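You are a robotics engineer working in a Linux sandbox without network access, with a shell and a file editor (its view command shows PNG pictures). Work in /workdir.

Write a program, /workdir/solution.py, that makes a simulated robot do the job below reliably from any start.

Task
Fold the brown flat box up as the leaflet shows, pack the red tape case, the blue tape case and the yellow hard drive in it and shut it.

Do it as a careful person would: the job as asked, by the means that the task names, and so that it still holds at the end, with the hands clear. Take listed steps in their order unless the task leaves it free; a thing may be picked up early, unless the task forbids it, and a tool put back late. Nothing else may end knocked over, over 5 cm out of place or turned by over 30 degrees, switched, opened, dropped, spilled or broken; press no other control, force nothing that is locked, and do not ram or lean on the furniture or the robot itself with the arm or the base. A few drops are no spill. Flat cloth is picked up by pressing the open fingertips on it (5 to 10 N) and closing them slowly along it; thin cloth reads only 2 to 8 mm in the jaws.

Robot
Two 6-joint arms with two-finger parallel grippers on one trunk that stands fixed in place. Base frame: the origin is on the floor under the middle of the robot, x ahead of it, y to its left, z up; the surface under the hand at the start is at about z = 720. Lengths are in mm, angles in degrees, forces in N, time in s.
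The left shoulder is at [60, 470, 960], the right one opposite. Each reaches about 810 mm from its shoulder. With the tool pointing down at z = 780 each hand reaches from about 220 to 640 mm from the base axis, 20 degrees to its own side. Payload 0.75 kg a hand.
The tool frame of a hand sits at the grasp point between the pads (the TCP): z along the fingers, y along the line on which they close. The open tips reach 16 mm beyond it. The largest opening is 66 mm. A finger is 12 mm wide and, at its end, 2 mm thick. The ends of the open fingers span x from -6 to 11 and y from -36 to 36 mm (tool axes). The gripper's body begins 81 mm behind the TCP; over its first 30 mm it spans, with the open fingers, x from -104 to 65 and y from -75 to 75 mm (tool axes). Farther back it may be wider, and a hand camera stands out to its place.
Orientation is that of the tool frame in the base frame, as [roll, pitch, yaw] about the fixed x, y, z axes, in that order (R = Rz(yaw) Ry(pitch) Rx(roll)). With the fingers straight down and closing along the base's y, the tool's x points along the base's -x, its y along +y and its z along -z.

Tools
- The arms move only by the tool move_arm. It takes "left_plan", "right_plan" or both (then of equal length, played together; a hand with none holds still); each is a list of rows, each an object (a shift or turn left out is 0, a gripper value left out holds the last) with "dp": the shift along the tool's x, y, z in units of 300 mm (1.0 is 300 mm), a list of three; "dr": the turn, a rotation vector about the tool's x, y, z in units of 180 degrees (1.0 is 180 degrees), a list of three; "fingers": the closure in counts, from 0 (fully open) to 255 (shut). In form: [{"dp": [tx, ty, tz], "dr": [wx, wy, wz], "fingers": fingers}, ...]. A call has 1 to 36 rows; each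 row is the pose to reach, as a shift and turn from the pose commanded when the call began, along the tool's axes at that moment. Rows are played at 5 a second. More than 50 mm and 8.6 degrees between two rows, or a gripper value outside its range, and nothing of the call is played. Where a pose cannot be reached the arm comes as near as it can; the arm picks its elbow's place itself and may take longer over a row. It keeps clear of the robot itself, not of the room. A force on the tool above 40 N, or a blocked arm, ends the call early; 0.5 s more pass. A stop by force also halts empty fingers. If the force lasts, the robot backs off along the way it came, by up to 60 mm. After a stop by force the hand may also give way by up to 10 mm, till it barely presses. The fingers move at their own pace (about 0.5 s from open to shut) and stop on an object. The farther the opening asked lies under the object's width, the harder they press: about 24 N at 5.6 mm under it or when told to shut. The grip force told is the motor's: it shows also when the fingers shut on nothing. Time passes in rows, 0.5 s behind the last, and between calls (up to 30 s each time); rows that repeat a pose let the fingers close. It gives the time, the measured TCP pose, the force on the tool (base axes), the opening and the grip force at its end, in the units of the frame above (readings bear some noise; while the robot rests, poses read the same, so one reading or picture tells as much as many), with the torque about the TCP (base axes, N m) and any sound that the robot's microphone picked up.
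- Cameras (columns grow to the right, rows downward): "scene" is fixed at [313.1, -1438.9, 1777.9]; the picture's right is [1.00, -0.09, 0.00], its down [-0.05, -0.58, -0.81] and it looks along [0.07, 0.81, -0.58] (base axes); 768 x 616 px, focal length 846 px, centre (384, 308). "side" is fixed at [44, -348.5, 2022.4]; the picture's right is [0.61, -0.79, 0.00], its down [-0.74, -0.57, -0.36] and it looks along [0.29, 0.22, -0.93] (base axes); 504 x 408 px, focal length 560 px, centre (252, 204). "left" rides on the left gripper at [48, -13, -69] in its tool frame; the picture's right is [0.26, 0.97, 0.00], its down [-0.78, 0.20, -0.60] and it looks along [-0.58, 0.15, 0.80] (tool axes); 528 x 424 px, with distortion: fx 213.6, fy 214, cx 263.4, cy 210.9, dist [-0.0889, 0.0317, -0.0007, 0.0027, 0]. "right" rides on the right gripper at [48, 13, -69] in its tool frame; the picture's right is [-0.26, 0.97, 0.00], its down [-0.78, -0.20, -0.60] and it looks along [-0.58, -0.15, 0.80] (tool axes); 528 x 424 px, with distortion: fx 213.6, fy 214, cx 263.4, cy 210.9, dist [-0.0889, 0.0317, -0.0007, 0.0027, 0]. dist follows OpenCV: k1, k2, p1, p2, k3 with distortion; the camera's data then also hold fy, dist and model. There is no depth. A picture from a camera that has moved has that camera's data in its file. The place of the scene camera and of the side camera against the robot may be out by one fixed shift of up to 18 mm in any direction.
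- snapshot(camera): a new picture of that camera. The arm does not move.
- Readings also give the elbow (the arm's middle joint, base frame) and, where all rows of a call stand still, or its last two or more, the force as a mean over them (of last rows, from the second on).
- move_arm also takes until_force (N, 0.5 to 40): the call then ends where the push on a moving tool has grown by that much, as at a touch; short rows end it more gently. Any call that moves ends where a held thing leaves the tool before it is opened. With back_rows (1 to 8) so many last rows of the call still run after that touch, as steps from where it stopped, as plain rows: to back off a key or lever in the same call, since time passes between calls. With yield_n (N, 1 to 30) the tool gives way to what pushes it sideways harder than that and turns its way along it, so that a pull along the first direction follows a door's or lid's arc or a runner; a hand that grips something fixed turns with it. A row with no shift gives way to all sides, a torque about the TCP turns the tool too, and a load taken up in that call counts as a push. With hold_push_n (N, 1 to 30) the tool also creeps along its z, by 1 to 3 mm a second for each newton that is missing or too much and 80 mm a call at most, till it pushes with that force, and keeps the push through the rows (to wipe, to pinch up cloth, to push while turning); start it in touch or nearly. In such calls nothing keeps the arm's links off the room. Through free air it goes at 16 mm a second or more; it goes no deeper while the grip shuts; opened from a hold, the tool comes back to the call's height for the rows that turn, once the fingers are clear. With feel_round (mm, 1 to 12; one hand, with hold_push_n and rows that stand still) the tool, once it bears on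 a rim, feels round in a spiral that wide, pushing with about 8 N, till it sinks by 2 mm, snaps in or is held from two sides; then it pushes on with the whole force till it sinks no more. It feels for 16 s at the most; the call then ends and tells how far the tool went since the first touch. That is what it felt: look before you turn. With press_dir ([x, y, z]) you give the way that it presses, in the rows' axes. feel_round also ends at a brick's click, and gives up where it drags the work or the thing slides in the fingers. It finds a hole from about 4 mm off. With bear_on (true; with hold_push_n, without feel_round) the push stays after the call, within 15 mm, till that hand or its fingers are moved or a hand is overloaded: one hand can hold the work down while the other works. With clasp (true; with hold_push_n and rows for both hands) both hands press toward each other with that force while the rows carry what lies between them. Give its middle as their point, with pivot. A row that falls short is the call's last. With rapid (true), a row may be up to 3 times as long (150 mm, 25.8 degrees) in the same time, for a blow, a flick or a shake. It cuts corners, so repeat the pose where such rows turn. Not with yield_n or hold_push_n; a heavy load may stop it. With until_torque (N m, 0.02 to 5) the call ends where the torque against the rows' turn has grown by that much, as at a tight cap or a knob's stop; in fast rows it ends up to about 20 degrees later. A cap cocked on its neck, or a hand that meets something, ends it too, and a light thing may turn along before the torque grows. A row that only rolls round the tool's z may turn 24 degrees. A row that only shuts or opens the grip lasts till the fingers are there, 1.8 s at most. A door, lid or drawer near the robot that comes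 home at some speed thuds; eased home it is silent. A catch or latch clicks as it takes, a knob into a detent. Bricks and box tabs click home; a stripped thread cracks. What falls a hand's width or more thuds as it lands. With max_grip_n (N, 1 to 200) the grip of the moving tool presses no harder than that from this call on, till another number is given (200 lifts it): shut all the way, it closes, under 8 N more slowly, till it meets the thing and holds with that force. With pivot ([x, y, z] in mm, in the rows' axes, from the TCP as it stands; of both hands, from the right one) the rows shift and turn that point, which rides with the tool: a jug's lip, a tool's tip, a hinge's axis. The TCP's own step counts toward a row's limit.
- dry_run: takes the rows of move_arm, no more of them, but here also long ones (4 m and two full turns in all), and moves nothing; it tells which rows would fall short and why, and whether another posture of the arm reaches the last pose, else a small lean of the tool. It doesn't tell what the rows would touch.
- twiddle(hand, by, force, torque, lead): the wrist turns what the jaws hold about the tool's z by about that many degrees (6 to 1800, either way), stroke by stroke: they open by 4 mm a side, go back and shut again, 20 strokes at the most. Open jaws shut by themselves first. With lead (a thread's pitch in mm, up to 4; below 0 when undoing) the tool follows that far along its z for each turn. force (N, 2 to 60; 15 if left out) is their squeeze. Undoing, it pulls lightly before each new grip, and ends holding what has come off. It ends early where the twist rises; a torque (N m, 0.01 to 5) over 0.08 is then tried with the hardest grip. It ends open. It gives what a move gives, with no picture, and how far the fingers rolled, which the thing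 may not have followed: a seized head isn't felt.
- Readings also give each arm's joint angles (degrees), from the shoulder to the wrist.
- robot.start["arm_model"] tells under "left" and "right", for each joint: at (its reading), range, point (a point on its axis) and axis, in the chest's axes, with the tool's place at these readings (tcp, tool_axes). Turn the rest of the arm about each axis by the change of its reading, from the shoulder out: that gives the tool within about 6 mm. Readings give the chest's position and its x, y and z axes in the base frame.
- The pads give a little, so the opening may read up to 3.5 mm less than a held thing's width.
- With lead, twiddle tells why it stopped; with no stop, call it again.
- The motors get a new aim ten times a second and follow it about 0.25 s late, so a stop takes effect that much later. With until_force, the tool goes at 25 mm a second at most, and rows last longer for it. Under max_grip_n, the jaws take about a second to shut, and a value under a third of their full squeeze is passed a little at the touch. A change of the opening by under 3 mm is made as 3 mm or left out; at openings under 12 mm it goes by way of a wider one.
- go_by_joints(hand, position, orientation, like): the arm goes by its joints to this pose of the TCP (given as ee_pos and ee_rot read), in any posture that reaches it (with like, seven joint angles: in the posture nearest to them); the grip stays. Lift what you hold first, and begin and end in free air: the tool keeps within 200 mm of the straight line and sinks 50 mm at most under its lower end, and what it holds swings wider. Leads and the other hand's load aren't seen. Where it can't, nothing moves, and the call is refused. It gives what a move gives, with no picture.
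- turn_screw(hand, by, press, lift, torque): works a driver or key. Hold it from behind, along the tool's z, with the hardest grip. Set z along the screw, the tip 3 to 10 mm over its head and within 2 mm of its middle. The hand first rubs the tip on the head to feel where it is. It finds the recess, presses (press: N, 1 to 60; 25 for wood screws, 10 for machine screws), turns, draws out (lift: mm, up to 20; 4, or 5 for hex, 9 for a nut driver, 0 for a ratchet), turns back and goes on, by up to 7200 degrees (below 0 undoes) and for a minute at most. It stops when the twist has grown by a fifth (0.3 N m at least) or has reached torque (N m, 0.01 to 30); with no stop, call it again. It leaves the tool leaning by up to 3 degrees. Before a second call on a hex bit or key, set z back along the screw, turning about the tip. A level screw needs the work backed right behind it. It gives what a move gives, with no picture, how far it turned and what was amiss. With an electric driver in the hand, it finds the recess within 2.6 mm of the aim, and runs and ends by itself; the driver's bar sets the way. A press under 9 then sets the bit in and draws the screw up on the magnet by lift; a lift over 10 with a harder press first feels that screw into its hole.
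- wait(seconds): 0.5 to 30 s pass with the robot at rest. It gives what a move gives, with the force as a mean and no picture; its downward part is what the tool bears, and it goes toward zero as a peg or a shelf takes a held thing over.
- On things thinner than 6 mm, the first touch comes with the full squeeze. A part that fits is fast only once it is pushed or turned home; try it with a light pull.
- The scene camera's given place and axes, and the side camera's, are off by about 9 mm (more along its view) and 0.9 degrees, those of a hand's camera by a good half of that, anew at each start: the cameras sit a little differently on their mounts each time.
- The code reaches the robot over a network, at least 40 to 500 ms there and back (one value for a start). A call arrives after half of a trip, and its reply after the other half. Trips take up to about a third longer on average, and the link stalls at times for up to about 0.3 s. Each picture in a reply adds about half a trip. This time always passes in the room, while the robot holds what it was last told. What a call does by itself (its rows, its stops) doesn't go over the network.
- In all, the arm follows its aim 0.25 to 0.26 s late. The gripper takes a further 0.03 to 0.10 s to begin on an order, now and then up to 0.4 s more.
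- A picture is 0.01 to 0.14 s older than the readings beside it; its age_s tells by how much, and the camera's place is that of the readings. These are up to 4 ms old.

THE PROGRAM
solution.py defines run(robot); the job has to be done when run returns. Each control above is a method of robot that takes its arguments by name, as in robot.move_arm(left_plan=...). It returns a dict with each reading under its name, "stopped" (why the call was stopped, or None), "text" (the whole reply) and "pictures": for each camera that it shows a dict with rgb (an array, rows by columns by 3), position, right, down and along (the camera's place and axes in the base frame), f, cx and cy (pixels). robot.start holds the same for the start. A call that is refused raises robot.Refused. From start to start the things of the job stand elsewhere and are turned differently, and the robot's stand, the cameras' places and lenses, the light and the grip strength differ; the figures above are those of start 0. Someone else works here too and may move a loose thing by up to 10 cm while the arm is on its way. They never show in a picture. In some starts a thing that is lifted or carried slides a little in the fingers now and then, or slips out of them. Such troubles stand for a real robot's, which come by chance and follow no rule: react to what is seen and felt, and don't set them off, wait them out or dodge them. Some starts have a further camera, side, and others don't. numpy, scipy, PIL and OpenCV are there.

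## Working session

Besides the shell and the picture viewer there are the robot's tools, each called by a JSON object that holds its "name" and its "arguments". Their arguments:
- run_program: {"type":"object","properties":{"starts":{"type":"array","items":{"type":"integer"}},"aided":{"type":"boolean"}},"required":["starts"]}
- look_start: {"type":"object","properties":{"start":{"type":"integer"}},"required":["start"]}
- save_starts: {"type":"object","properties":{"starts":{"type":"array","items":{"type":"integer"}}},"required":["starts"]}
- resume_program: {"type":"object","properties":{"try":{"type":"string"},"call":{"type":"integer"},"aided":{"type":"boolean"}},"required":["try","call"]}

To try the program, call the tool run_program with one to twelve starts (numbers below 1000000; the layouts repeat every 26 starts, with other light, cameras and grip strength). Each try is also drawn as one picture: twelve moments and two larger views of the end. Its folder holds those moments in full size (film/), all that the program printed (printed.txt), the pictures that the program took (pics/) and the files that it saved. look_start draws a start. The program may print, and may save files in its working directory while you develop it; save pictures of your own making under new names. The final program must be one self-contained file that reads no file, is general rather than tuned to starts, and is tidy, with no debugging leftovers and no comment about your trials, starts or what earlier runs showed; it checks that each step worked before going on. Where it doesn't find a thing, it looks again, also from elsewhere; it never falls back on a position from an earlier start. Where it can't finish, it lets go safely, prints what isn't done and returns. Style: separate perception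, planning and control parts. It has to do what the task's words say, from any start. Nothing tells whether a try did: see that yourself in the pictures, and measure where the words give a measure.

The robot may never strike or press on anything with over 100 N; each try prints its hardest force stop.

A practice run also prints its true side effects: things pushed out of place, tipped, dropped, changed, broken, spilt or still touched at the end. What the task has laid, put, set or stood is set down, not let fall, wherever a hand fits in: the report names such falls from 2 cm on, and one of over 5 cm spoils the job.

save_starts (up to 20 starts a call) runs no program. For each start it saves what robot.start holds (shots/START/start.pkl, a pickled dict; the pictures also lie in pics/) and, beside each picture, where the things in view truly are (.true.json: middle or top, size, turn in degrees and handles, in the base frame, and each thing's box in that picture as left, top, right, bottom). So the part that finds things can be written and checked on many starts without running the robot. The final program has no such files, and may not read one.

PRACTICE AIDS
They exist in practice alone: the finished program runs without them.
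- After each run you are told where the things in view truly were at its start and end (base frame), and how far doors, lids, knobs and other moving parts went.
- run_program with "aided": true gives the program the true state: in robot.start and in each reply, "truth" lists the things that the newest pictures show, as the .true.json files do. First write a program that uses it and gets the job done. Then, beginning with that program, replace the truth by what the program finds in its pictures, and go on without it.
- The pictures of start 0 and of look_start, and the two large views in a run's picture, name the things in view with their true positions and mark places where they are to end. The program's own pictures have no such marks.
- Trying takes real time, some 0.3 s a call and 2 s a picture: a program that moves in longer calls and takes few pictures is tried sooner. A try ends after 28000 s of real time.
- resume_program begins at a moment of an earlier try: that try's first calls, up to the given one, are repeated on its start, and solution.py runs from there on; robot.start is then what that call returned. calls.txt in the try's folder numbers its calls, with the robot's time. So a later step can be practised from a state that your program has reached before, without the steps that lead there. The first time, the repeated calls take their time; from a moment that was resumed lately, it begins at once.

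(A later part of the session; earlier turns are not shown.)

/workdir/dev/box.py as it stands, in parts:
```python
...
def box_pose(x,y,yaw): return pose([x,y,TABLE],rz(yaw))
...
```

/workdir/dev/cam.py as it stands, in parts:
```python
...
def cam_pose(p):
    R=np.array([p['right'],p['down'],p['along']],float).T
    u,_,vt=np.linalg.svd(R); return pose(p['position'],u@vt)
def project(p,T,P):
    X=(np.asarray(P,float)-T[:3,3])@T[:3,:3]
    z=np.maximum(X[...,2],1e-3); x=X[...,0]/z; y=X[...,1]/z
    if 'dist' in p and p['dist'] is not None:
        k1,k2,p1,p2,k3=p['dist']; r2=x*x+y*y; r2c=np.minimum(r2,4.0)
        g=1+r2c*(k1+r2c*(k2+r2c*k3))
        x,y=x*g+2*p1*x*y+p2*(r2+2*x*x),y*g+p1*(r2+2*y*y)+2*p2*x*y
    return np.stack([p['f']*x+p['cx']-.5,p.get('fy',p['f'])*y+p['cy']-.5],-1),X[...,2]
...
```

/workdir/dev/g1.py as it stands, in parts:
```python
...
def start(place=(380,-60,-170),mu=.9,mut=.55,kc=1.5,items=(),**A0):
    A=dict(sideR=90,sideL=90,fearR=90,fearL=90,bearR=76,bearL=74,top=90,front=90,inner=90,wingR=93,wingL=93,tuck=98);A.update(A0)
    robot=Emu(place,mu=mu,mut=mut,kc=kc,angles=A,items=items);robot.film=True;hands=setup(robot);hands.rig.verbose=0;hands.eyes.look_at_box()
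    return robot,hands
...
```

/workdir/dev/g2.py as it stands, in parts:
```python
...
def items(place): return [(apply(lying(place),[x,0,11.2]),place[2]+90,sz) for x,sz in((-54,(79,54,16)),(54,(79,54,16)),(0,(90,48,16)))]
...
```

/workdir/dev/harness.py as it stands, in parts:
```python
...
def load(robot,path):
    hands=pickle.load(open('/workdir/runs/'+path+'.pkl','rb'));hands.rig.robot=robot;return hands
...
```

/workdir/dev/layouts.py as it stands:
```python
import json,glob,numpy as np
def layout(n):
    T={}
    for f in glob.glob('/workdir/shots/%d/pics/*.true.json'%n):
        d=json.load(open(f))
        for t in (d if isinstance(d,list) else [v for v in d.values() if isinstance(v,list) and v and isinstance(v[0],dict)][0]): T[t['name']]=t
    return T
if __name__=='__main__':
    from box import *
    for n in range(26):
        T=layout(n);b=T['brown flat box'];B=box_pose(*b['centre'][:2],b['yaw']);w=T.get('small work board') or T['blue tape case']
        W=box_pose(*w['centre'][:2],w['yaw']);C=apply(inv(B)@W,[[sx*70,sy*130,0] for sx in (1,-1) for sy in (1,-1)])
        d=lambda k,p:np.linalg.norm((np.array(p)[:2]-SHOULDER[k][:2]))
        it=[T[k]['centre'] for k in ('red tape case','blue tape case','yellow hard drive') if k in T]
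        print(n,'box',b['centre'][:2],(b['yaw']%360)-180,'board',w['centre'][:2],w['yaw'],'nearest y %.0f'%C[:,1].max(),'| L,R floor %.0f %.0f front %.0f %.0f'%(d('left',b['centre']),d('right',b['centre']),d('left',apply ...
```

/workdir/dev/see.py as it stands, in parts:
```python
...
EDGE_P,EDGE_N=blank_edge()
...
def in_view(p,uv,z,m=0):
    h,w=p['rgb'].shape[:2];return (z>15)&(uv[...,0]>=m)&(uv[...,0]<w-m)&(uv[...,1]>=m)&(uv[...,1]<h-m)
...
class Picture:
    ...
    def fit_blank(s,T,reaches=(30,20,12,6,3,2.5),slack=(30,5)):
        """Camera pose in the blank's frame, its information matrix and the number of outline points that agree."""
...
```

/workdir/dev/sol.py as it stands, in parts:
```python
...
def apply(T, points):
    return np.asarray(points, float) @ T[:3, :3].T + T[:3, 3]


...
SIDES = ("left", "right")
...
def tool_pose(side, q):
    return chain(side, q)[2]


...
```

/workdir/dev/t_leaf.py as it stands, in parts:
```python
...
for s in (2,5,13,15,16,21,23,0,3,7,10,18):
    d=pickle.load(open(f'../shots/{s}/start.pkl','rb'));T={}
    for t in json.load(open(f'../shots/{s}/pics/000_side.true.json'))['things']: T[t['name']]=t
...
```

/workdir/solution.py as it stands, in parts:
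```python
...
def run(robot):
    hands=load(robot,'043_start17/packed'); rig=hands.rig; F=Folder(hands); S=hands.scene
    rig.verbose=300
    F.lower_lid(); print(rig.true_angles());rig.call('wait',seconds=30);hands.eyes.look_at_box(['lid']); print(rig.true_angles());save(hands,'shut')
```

View /workdir/viz/m.png

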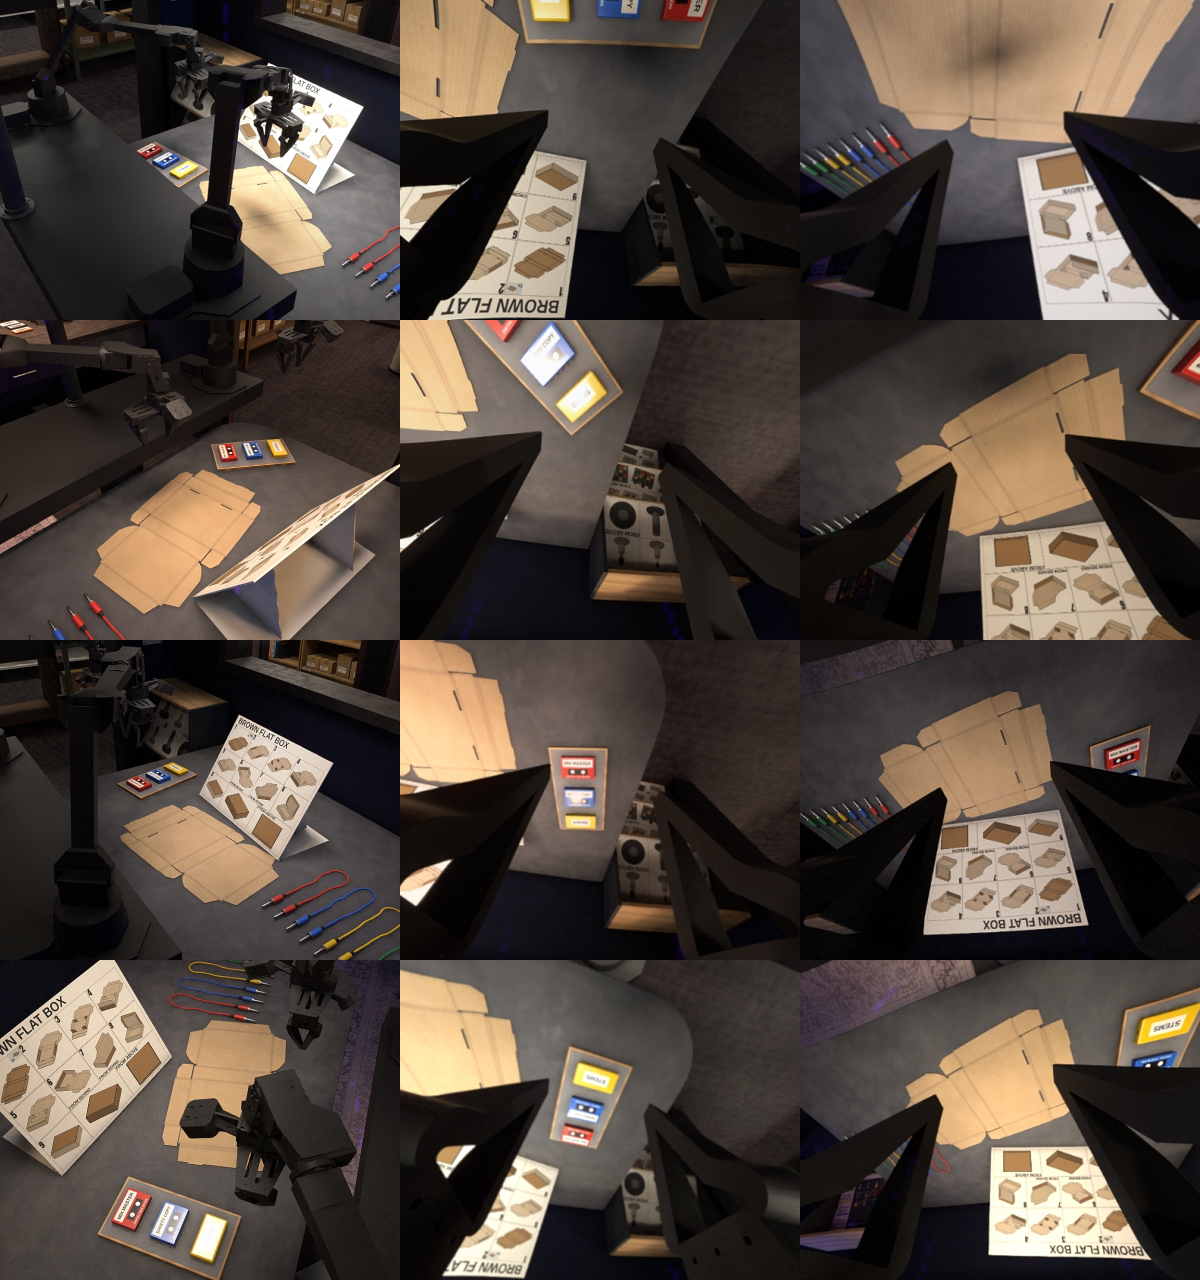

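```bash
cd /workdir/dev; ls -la ../runs/*/*_shots.pkl | awk '{print $5/1e6, $9}'; cat > v2.py <<'EOF'
from harness import *
shots=[s for f in ('032_start17/sides','032_start17/ears','034_start17/lift','040_start17/wings','043_start17/raised','043_start17/packed') for s in pickle.load(open(f'/workdir/runs/{f}_shots.pkl','rb'))]
groups=[shots[i:i+4] for i in range(0,len(shots),4)];print(len(groups))
tiles=[]
for i in map(int,sys.argv[1:]):
    g=groups[i];B=g[0][4];side=min(SIDES,key=lambda k:np.linalg.norm(tool_pose(k,g[0][3][k][0])[:3,3]-B[:3,3]))
    for s in g:
        if s[1]==side: tiles.append(cv2.resize(s[2]['rgb'],(396,318),interpolation=cv2.INTER_AREA));cv2.putText(tiles[-1],'%d %s'%(i,side),(3,310),0,.5,(0,255,0))
cv2.imwrite('/workdir/viz/m.png',np.vstack([np.hstack(tiles[i:i+4]) for i in range(0,len(tiles),4)])[...,::-1])
EOF
python3 v2.py 2 4 6 11 14 18 21 25 28 31 40 46
```

```text
77.8131 ../runs/021_start17/sides_shots.pkl
60.896 ../runs/024_start17/ears_shots.pkl
91.3458 ../runs/024_start17/sides_shots.pkl
40.5975 ../runs/028_start17/top_shots.pkl
20.2989 ../runs/030_start17/held_shots.pkl
50.7467 ../runs/032_start17/ears_shots.pkl
71.0467 ../runs/032_start17/sides_shots.pkl
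33.8313 ../runs/033_start17/top_shots.pkl
16.9158 ../runs/034_start17/lift_shots.pkl
27.0651 ../runs/034_start17/top_shots.pkl
3.38342 ../runs/035_start17/front_shots.pkl
6.76652 ../runs/035_start17/lock_shots.pkl
3.38342 ../runs/036_start17/r140_shots.pkl
3.38342 ../runs/037_start17/front_shots.pkl
3.38342 ../runs/039_start17/front_shots.pkl
20.2989 ../runs/040_start17/tuck_shots.pkl
54.1299 ../runs/040_start17/wings_shots.pkl
10.1496 ../runs/042_start17/lid_shots.pkl
10.1496 ../runs/042_start17/shut_shots.pkl
47.3637 ../runs/042_start17/square_shots.pkl
10.1496 ../runs/043_start17/lowered_shots.pkl
40.5975 ../runs/043_start17/packed_shots.pkl
71.0453 ../runs/043_start17/raised_shots.pkl
6.76652 ../runs/043_start17/shut_shots.pkl
16.9158 ../runs/044_start17/shut_shots.pkl
16.9158 ../runs/046_start17/shut_shots.pkl
90
```

View /workdir/viz/m.png

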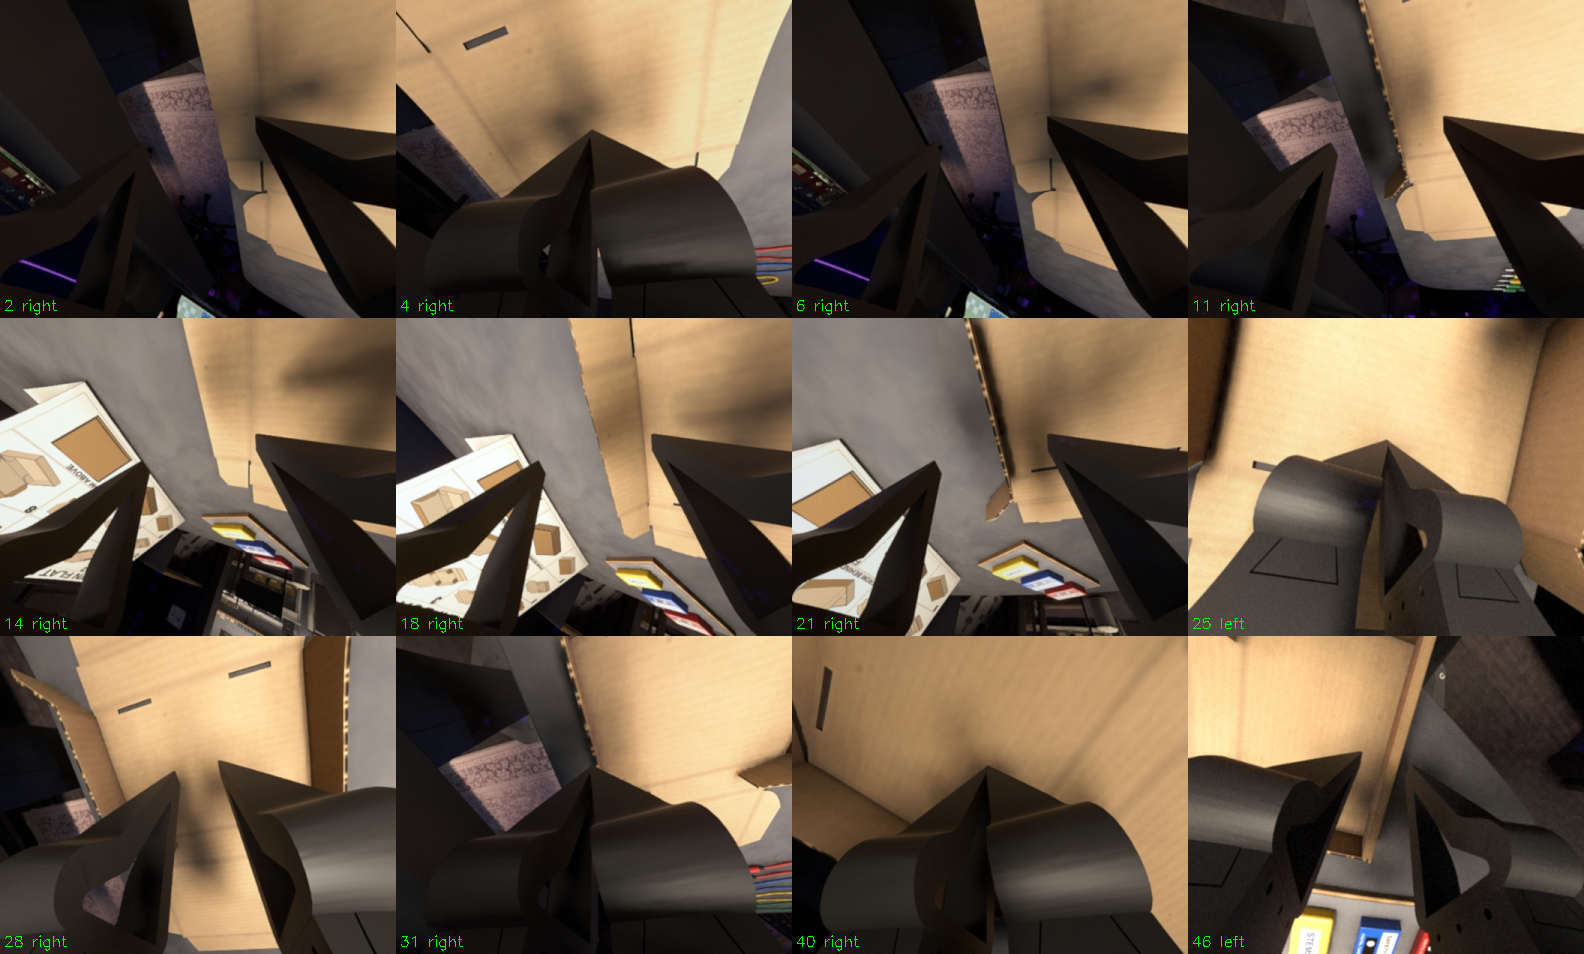

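```bash
cd /workdir/dev; cat > v3.py <<'EOF'
import pickle,cv2,numpy as np
from see import *
from layouts import layout
np.set_printoptions(precision=2,suppress=True,linewidth=200)
im=np.full((700,1400,3),255,'u1');im2=im.copy()
def put(c,col,x0,r=2): cv2.circle(im,(int(x0+250+c[0]*200),int(350-c[1]*170)),r,col,-1)
rng=np.random.default_rng(0);stats=[]
for s in range(26):
    d=pickle.load(open(f'../shots/{s}/start.pkl','rb'));T=layout(s);b=T['brown flat box'];B=box_pose(*b['centre'][:2],b['yaw'])
    for k,p in d['pictures'].items():
        Tc,H,n=Picture(p).fit_blank(inv(B)@cam_pose(p))
        if n<60: continue
        def cols(P):
            uv,z=project(p,B@Tc,P);ok=in_view(p,uv,z,3);c=cv2.blur(p['rgb'],(2,2))[uv[ok,1].round().astype(int),uv[ok,0].round().astype(int)].astype(float);return c[c.max(1)>45]
        ch=lambda c:np.c_[np.log((c[:,0]+6)/(c[:,1]+6)),np.log((c[:,1]+6)/(c[:,2]+6))]
        card=cols(apply(B,EDGE_P-8*EDGE_N));tab=cols(apply(B,EDGE_P+10*EDGE_N));c0,t0=np.median(ch(card),0),np.median(ch(tab),0);stats.append([*c0,*t0,*(c0-t0),np.median(card[:,1])/np.median(tab[:,1])])
        for c in ch(card)[::40]: put(c-t0,(0,120,200),0,1)
        for c in ch(tab)[::40]: put(c-t0,(90,90,90),0,1)
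        for nme,col in (('red tape case',(0,0,255)),('blue tape case',(255,0,0)),('yellow hard drive',(0,200,200))):
            if nme in T:
                t=T[nme];h=np.array([39,26]) if 'tape' in nme else np.array([44,23]);P=np.array([[sx*(h[0]-3),v*(h[1]-3),8] for sx in(1,-1) for v in(-.7,0,.7)])
                for c in ch(cols(P@rz(t['yaw']).T+t['centre'])): put(c-t0,col,700,2)
        put(c0-t0,(0,120,200),700,2)
S=np.array(stats);print(len(S));print(np.percentile(S,[0,10,50,90,100],axis=0))
for x0 in(0,700):
    cv2.line(im,(x0+250,0),(x0+250,700),0);cv2.line(im,(x0,350),(x0+700,350),0)
    for v in(-1,-.5,.5,1,1.5): put((v,0),(0,0,0),x0,3);put((0,v),(0,0,0),x0,3)
cv2.imwrite('../viz/m.png',im)
EOF
python3 v3.py
```

```text
85
[[ 0.09  0.21 -0.01 -0.06  0.01  0.21  1.63]
 [ 0.17  0.24  0.03 -0.02  0.12  0.25  1.71]
 [ 0.21  0.3   0.06  0.05  0.15  0.27  1.81]
 [ 0.25  0.34  0.11  0.07  0.15  0.28  1.89]
 [ 0.27  0.37  0.14  0.11  0.16  0.29  1.98]]
```

View /workdir/viz/m.png

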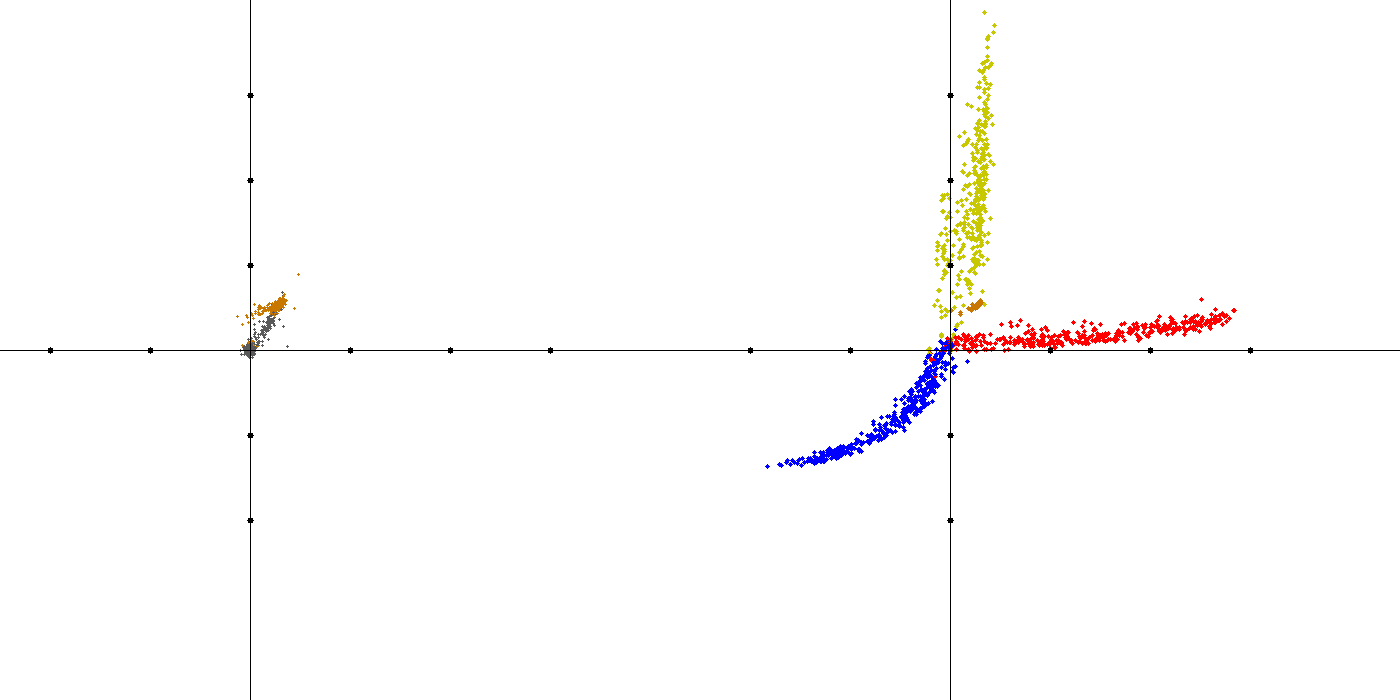

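```bash
cd /workdir; ls; wc -l src/*.py dev/*.py | tail -80
```

```text
dev
pics
runs
shots
solution.py
src
start0
viz
    26 src/00_head.py
   132 src/10_geometry.py
   118 src/20_arms.py
   118 src/30_box.py
   418 src/50_motions.py
   200 src/55_choice.py
   205 src/60_control.py
   159 src/70_hands.py
   262 src/80_fold.py
    66 src/85_pack.py
    52 dev/box.py
     5 dev/build.py
    63 dev/calib.py
    19 dev/cam.py
    27 dev/clear.py
   101 dev/ctl.py
    11 dev/e1.py
    31 dev/e2.py
    26 dev/e3.py
    44 dev/e4.py
    32 dev/e5.py
    23 dev/e6.py
     4 dev/ed.py
   129 dev/emu.py
    75 dev/exp.py
    13 dev/f1.py
    26 dev/f2.py
    25 dev/f3.py
    10 dev/f4.py
    12 dev/f5.py
    28 dev/f6.py
    66 dev/fit0.py
    36 dev/fit1.py
    16 dev/fit2.py
    15 dev/fit3.py
    30 dev/fit4.py
    27 dev/fit5.py
    11 dev/g1.py
     8 dev/g2.py
    10 dev/g3.py
    21 dev/g4.py
     7 dev/g5.py
    40 dev/h1.py
    77 dev/harness.py
    61 dev/kin.py
    15 dev/layouts.py
    14 dev/m1.py
     5 dev/m2.py
    20 dev/m3.py
    11 dev/mont.py
    55 dev/see.py
    49 dev/skills.py
  1720 dev/sol.py
    15 dev/t_find.py
    24 dev/t_leaf.py
    12 dev/t_ortho.py
    20 dev/t_sag.py
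     9 dev/t_vary.py
     6 dev/v1.py
     9 dev/v2.py
    28 dev/v3.py
    16 dev/why.py
  4913 total
```

```bash
cd /workdir; cat src/00_head.py src/10_geometry.py src/20_arms.py
```

```text
"""Folds a flat mailer box up, packs three things in it and shuts it, with two soft arms.

The file has five parts: models (geometry, arms, box), perception, planning, control, and the job.
Lengths are in mm, angles in degrees, forces in N.
"""
import copy
import heapq
import itertools
import re
from dataclasses import dataclass, field, replace
from typing import NamedTuple

import cv2
import numpy as np
from scipy.ndimage import map_coordinates
from scipy.optimize import least_squares
from scipy.spatial import cKDTree
from scipy.spatial.transform import Rotation


class Mishap(Exception):
    """A step did not go as planned; it may be tried again after a fresh look."""


class Stuck(Exception):
    """The job cannot go on."""
# ======================================================================================================
# Models: geometry
# ======================================================================================================

TABLE = 720.0
TABLE_EDGE = 205.0
UP = np.array([0.0, 0.0, 1.0])


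def sin(angle):
    return np.sin(np.radians(angle))


def cos(angle):
    return np.cos(np.radians(angle))


def atan2(y, x):
    return np.degrees(np.arctan2(y, x))


def wrap(angle, period=360.0):
    return (angle + period / 2) % period - period / 2


def heading(angle):
    return np.array([cos(angle), sin(angle)])


def unit(v):
    return np.asarray(v, float) / np.linalg.norm(v)


def rx(a):
    c, s = cos(a), sin(a)
    return np.array([[1, 0, 0], [0, c, -s], [0, s, c]])


def ry(a):
    c, s = cos(a), sin(a)
    return np.array([[c, 0, s], [0, 1, 0], [-s, 0, c]])


def rz(a):
    c, s = cos(a), sin(a)
    return np.array([[c, -s, 0], [s, c, 0], [0, 0, 1]])


def rotvec(R):
    return np.degrees(Rotation.from_matrix(R).as_rotvec())


def from_rotvec(v):
    return cv2.Rodrigues(np.radians(np.asarray(v, float)))[0]


def axes(z, y):
    """The rotation with this z axis and a y axis as near as can be to y."""
    z = unit(z)
    y = unit(y - z * (z @ y))
    return np.column_stack([np.cross(y, z), y, z])


def pose(p=(0, 0, 0), R=None):
    T = np.eye(4)
    T[:3, 3] = p
    if R is not None:
        T[:3, :3] = R
    return T


def inv(T):
    return pose(-T[:3, :3].T @ T[:3, 3], T[:3, :3].T)


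def apply(T, points):
    return np.asarray(points, float) @ T[:3, :3].T + T[:3, 3]


def shift_of(x):
    """The pose for six numbers: a shift and a rotation vector."""
    return pose(x[:3], from_rotvec(x[3:6]))


def numbers_of(T):
    return np.concatenate([T[:3, 3], rotvec(T[:3, :3])])


def blend(A, B, t):
    return pose(A[:3, 3] + (B[:3, 3] - A[:3, 3]) * t, A[:3, :3] @ from_rotvec(rotvec(A[:3, :3].T @ B[:3, :3]) * t))


def apart(A, B):
    """Distance and angle between two poses."""
    cosine = (np.sum(A[:3, :3] * B[:3, :3]) - 1) / 2
    return np.linalg.norm(A[:3, 3] - B[:3, 3]), np.degrees(np.arccos(np.clip(cosine, -1, 1)))


def raised(T, height):
    return pose(UP * height) @ T


def lying(place, z=TABLE):
    """The pose of something that lies level at a place (x, y, yaw)."""
    return pose([place[0], place[1], z], rz(place[2]))


def place_of(T):
    return np.array([T[0, 3], T[1, 3], atan2(T[1, 0], T[0, 0])])


def grid(xs, ys, zs):
    return np.array(list(itertools.product(xs, ys, zs)), float)


def inside(polygon, points):
    x, y = points[..., 0], points[..., 1]
    hit = np.zeros(x.shape, bool)
    for (x0, y0), (x1, y1) in zip(polygon, np.roll(polygon, -1, 0)):
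        if y0 != y1:
            hit ^= ((y0 > y) != (y1 > y)) & (x < x0 + (y - y0) * (x1 - x0) / (y1 - y0))
    return hit


class Block(NamedTuple):
    """A cuboid: the pose of its middle and its half sizes."""
    pose: np.ndarray
    half: np.ndarray

    def distance(self, points):
        d = np.abs((points - self.pose[:3, 3]) @ self.pose[:3, :3]) - self.half
        return np.linalg.norm(np.maximum(d, 0), axis=-1) + np.minimum(d.max(-1), 0)
# ======================================================================================================
# Models: the arms
# ======================================================================================================

SIDES = ("left", "right")
OTHER = {"left": "right", "right": "left"}
MIRROR = {"left": -1.0, "right": 1.0}
SHOULDER = {side: np.array([60.0, -470.0 * MIRROR[side], 960.0]) for side in SIDES}
UPPER_ARM = np.array([60.0, 0.0, 300.0])
FOREARM, HAND = 300.0, 199.8
JOINT_RANGE = np.array([[-175, 175], [-104, 70], [2, 178], [-175, 175], [-105, 126], [-175, 175]], float)
STAND = Block(pose([-30, 0, 800]), np.array([212.0, 660.0, 32.0]))
OPEN = 66.0
TIP = np.array([2.5, 0.0, 16.0])        # midway between the fingertips, in the tool frame
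DOWN = np.diag([-1.0, 1.0, -1.0])


def chain(side, q):
    """Elbow, wrist and tool pose at these joint angles."""
    m = MIRROR[side]
    R = rz(m * q[0]) @ ry(q[1])
    elbow = SHOULDER[side] + R @ UPPER_ARM
    R = R @ ry(q[2])
    wrist = elbow + R[:, 2] * FOREARM
    R = R @ rz(m * q[3]) @ ry(q[4]) @ rz(m * q[5])
    return elbow, wrist, pose(wrist + R[:, 2] * HAND, R)


def tool_pose(side, q):
    return chain(side, q)[2]


def joints_for(side, T, near=None):
    """Joint angles for a tool pose, with the elbow up and the wrist nearest to 'near'; None out of reach."""
    m = MIRROR[side]
    wrist = T[:3, 3] - T[:3, 2] * HAND - SHOULDER[side]
    upper, crook = np.linalg.norm(UPPER_ARM), atan2(UPPER_ARM[0], UPPER_ARM[2])
    c = (wrist @ wrist - upper ** 2 - FOREARM ** 2) / (2 * upper * FOREARM)
    if abs(c) > 1:
        return None
    bend = np.degrees(np.arccos(c))
    q1 = atan2(wrist[1], wrist[0])
    q2 = atan2(np.hypot(wrist[0], wrist[1]), wrist[2]) - atan2(FOREARM * sin(bend), upper + FOREARM * c) - crook
    q3 = bend + crook
    M = (rz(q1) @ ry(q2 + q3)).T @ T[:3, :3]
    q4, q5, q6 = atan2(M[1, 2], M[0, 2]), np.degrees(np.arccos(np.clip(M[2, 2], -1, 1))), atan2(M[2, 1], -M[2, 0])
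    q = np.array([m * q1, q2, q3, m * q4, q5, m * q6])
    if near is None:
        return q
    flipped = q * [1, 1, 1, 1, -1, 1] + [0, 0, 0, 180, 0, 180]
    return near + min((wrap(q - near), wrap(flipped - near)), key=lambda step: np.abs(step).sum())


def jacobian(side, q, point):
    """How far a point of the tool moves for a degree of each joint."""
    here = apply(tool_pose(side, q), point)
    return np.array([apply(tool_pose(side, q + step), point) - here for step in np.eye(6) * 1e-3]).T * 1e3


def tips_at(point, R):
    """The tool pose that has the middle between its fingertips at this point."""
    return pose(np.asarray(point, float) - R @ TIP, R)


def finger_outline(back):
    """Extent of a finger so far behind its tip: from and to along x, inner and outer face along y."""
    depths = [0, 66, 72, 88]
    return (np.interp(back, depths, [-3.5, -27, -19, -19]), np.interp(back, depths, [8.5, 29, 19, 19]),
            0.078 * back, min(1.6 + 0.42 * back, 26.0))


def _finger_skin():
    points = []
    for back in (0, 8, 16, 25, 34, 44, 55, 66, 88):
        low, high, inner, outer = finger_outline(back)
        points.append(grid((low, high), (inner, outer), [TIP[2] - back]))
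    return np.vstack(points)


def _palm_skin(side):
    camera = grid((-13, 13), (-13, 13), (-10, 12)) + [52, 13 * MIRROR[side], -76]
    return np.vstack([grid((-20, 20), np.linspace(-75, 75, 7), (-73, -100)), grid((-40, 28), (-24, 24), (-90, -135)),
                      grid((-65, -85, -105), (-23, 0, 23), (-100, -140)), grid([-116], (-23, 23), (-112, -125)),
                      grid((-28, 28), (-28, 28), (-165, -200, -225)), camera])


FINGER_SKIN = _finger_skin()
PALM_SKIN = {side: _palm_skin(side) for side in SIDES}
LINK_RADIUS = 38.0


class ArmShape(NamedTuple):
    """Points on the skin of the fingers and of the palm, and points along the middle of the links."""
    fingers: np.ndarray
    palm: np.ndarray
    links: np.ndarray

    @classmethod
    def at(cls, side, q, gap):
        elbow, wrist, T = chain(side, q)
        finger = FINGER_SKIN + [0, gap / 2, 0]
        links = np.vstack([np.linspace(SHOULDER[side], elbow, 7)[2:], np.linspace(elbow, wrist, 9)[1:]])
        return cls(apply(T, np.vstack([finger, finger * [1, -1, 1]])), apply(T, PALM_SKIN[side]), links)

    @classmethod
    def joined(cls, shapes):
        return cls(*(np.vstack(part) for part in zip(*shapes)))

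    @property
    def hand(self):
        return np.vstack([self.fingers, self.palm])

    def distance_to_block(self, block):
        return min(block.distance(self.hand).min(), block.distance(self.links).min() - LINK_RADIUS)

    def distance_to_arm(self, other):
        parts = lambda shape: ((shape.hand, 2.0), (shape.links, LINK_RADIUS))
        return min(cKDTree(a).query(b)[0].min() - ra - rb for a, ra in parts(self) for b, rb in parts(other))
```

```bash
cd /workdir; cat src/30_box.py
```

```text
# ======================================================================================================
# Models: the box and the scene
# ======================================================================================================

CARD = 3.0


class Panel(NamedTuple):
    """A panel of the blank, in the box's frame: origin under the floor's middle, y toward the lid."""
    parent: str
    hinge: tuple            # a point of its crease
    axis: tuple             # folding up turns it about this direction
    outline: np.ndarray     # anticlockwise, as it lies in the flat blank


def _panels():
    mirrored = lambda half: [(-x, y) for x, y in reversed(half)]
    whole = lambda half: np.array(half + mirrored(half), float)
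    panels = {
        "floor": Panel("", (0, 0), (1, 0), whole([(101.5, -76.5), (101.5, 76.5)])),
        "front": Panel("floor", (0, -76.5), (-1, 0), whole([(102.8, -119.4), (102.8, -76.5)])),
        "top": Panel("front", (0, -119.4), (-1, 0), whole([(99.1, -126.3), (99.5, -119.4)])),
        "inner": Panel("top", (0, -126.3), (-1, 0), whole([(39.5, -167), (40, -169.9), (73, -169.9), (73.5, -167),
                                                           (96.3, -167), (99.1, -126.3)])),
        "back": Panel("floor", (0, 76.5), (1, 0), whole([(102.8, 76.5), (102.8, 119.6)])),
        "lid": Panel("back", (0, 119.6), (1, 0), whole([(97, 119.6), (97, 262.5)])),
        "tuck": Panel("lid", (0, 262.5), (1, 0), whole([(92.5, 262.5), (81, 299.2)])),
    }
    side = [(101.5, -73.2), (145, -73.2), (145, 73.2), (101.5, 73.2)]
    front_ear = [(105, -73.2), (105, -128.7), (132.8, -128.7), (143.1, -109), (143.1, -73.2)]
    back_ear = [(105, 73.2), (143.1, 73.2), (143.1, 104.7), (133.2, 124.7), (105, 124.7)]
    wing = [(97, 125.5), (104.5, 127.6), (111.2, 131.8), (117.6, 138.6), (123.3, 147.1), (128.4, 156),
            (132.6, 165.6), (132.6, 244.1), (97, 257.8)]
    for sign, name in ((1, "right"), (-1, "left")):
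        own = lambda half: np.array(half if sign > 0 else mirrored(half), float)
        panels[name + " side"] = Panel("floor", (sign * 101.5, 0), (0, -sign), own(side))
        panels[name + " front ear"] = Panel(name + " side", (0, -73.2), (-1, 0), own(front_ear))
        panels[name + " back ear"] = Panel(name + " side", (0, 73.2), (1, 0), own(back_ear))
        panels[name + " wing"] = Panel("lid", (sign * 97, 0), (0, -sign), own(wing))
    return panels


PANELS = _panels()
CREASES = [name for name in PANELS if name != "floor"]
EARS = [name for name in PANELS if name.endswith("ear")]
WALLS = ("left side", "right side", "front", "inner")
WALL = 44.5                 # height of the standing walls
TAB = 2.9                   # so far the tabs stand out from the inner wall


def crease_frame(name, along=0.0):
    """A frame under a crease of the flat blank: x out over the flap, y along the crease, z up."""
    panel = PANELS[name]
    y = -np.array([*panel.axis, 0.0])
    return pose(np.array([*panel.hinge, 0.0]) + np.abs(y) * along, np.column_stack([np.cross(y, UP), y, UP]))


def flap_length(name):
    """From a crease to the free edge of its flap. The wall top is taken together with the inner wall."""
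    frame = crease_frame(name)
    outline = PANELS["inner" if name == "top" else name].outline
    return ((outline - frame[:2, 3]) @ frame[:2, 0]).max() - TAB * (name == "top")


def panel_poses(angles):
    """For each panel, the move that takes it from the flat blank to where it is folded."""
    poses = {"floor": np.eye(4)}
    for name in CREASES:
        panel = PANELS[name]
        point = np.array([*panel.hinge, CARD / 2])
        R = from_rotvec(np.array([*panel.axis, 0.0]) * angles[name])
        poses[name] = poses[panel.parent] @ pose(point - R @ point, R)
    return poses


ITEM_SIZES = {"red tape case": (79.0, 54.0, 16.0), "blue tape case": (79.0, 54.0, 16.0),
              "yellow hard drive": (90.0, 48.0, 16.0)}
BOARD_SIZE = np.array([140.0, 260.0, 12.0])


def item_block(name, foot):
    """The block of an item, from the pose of the middle of its underside."""
    half = np.array(ITEM_SIZES[name]) / 2
    return Block(foot @ pose(UP * half[2]), half)


@dataclass
class Scene:
    """What is known of the things on the table."""
    box: np.ndarray = field(default_factory=lambda: np.eye(4))
    angles: dict = field(default_factory=lambda: dict.fromkeys(CREASES, 0.0))
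    items: dict = field(default_factory=dict)       # name: pose of the middle of its underside
    packed: list = field(default_factory=list)
    bystanders: dict = field(default_factory=dict)  # name: block of something that has to stay where it is

    def bend(self, name):
        """The angle of a flap. The two creases of the narrow wall top count as one."""
        return self.angles[name] + self.angles["inner"] * (name == "top")

    def panel_blocks(self, names):
        poses, blocks = panel_poses(self.angles), []
        for name in names:
            low, high = PANELS[name].outline.min(0), PANELS[name].outline.max(0)
            blocks.append(Block(self.box @ poses[name] @ pose([*(low + high) / 2, CARD / 2]),
                                np.array([*(high - low) / 2, CARD / 2])))
        return blocks

    def move_box(self, box):
        for name in self.packed:
            self.items[name] = box @ inv(self.box) @ self.items[name]
        self.box = box

    def pose_of(self, item=None):
        return self.box if item is None else self.items[item]

    def obstacles(self):
        loose = {name: item_block(name, T) for name, T in self.items.items() if name not in self.packed}
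        return {**self.bystanders, **loose}
```

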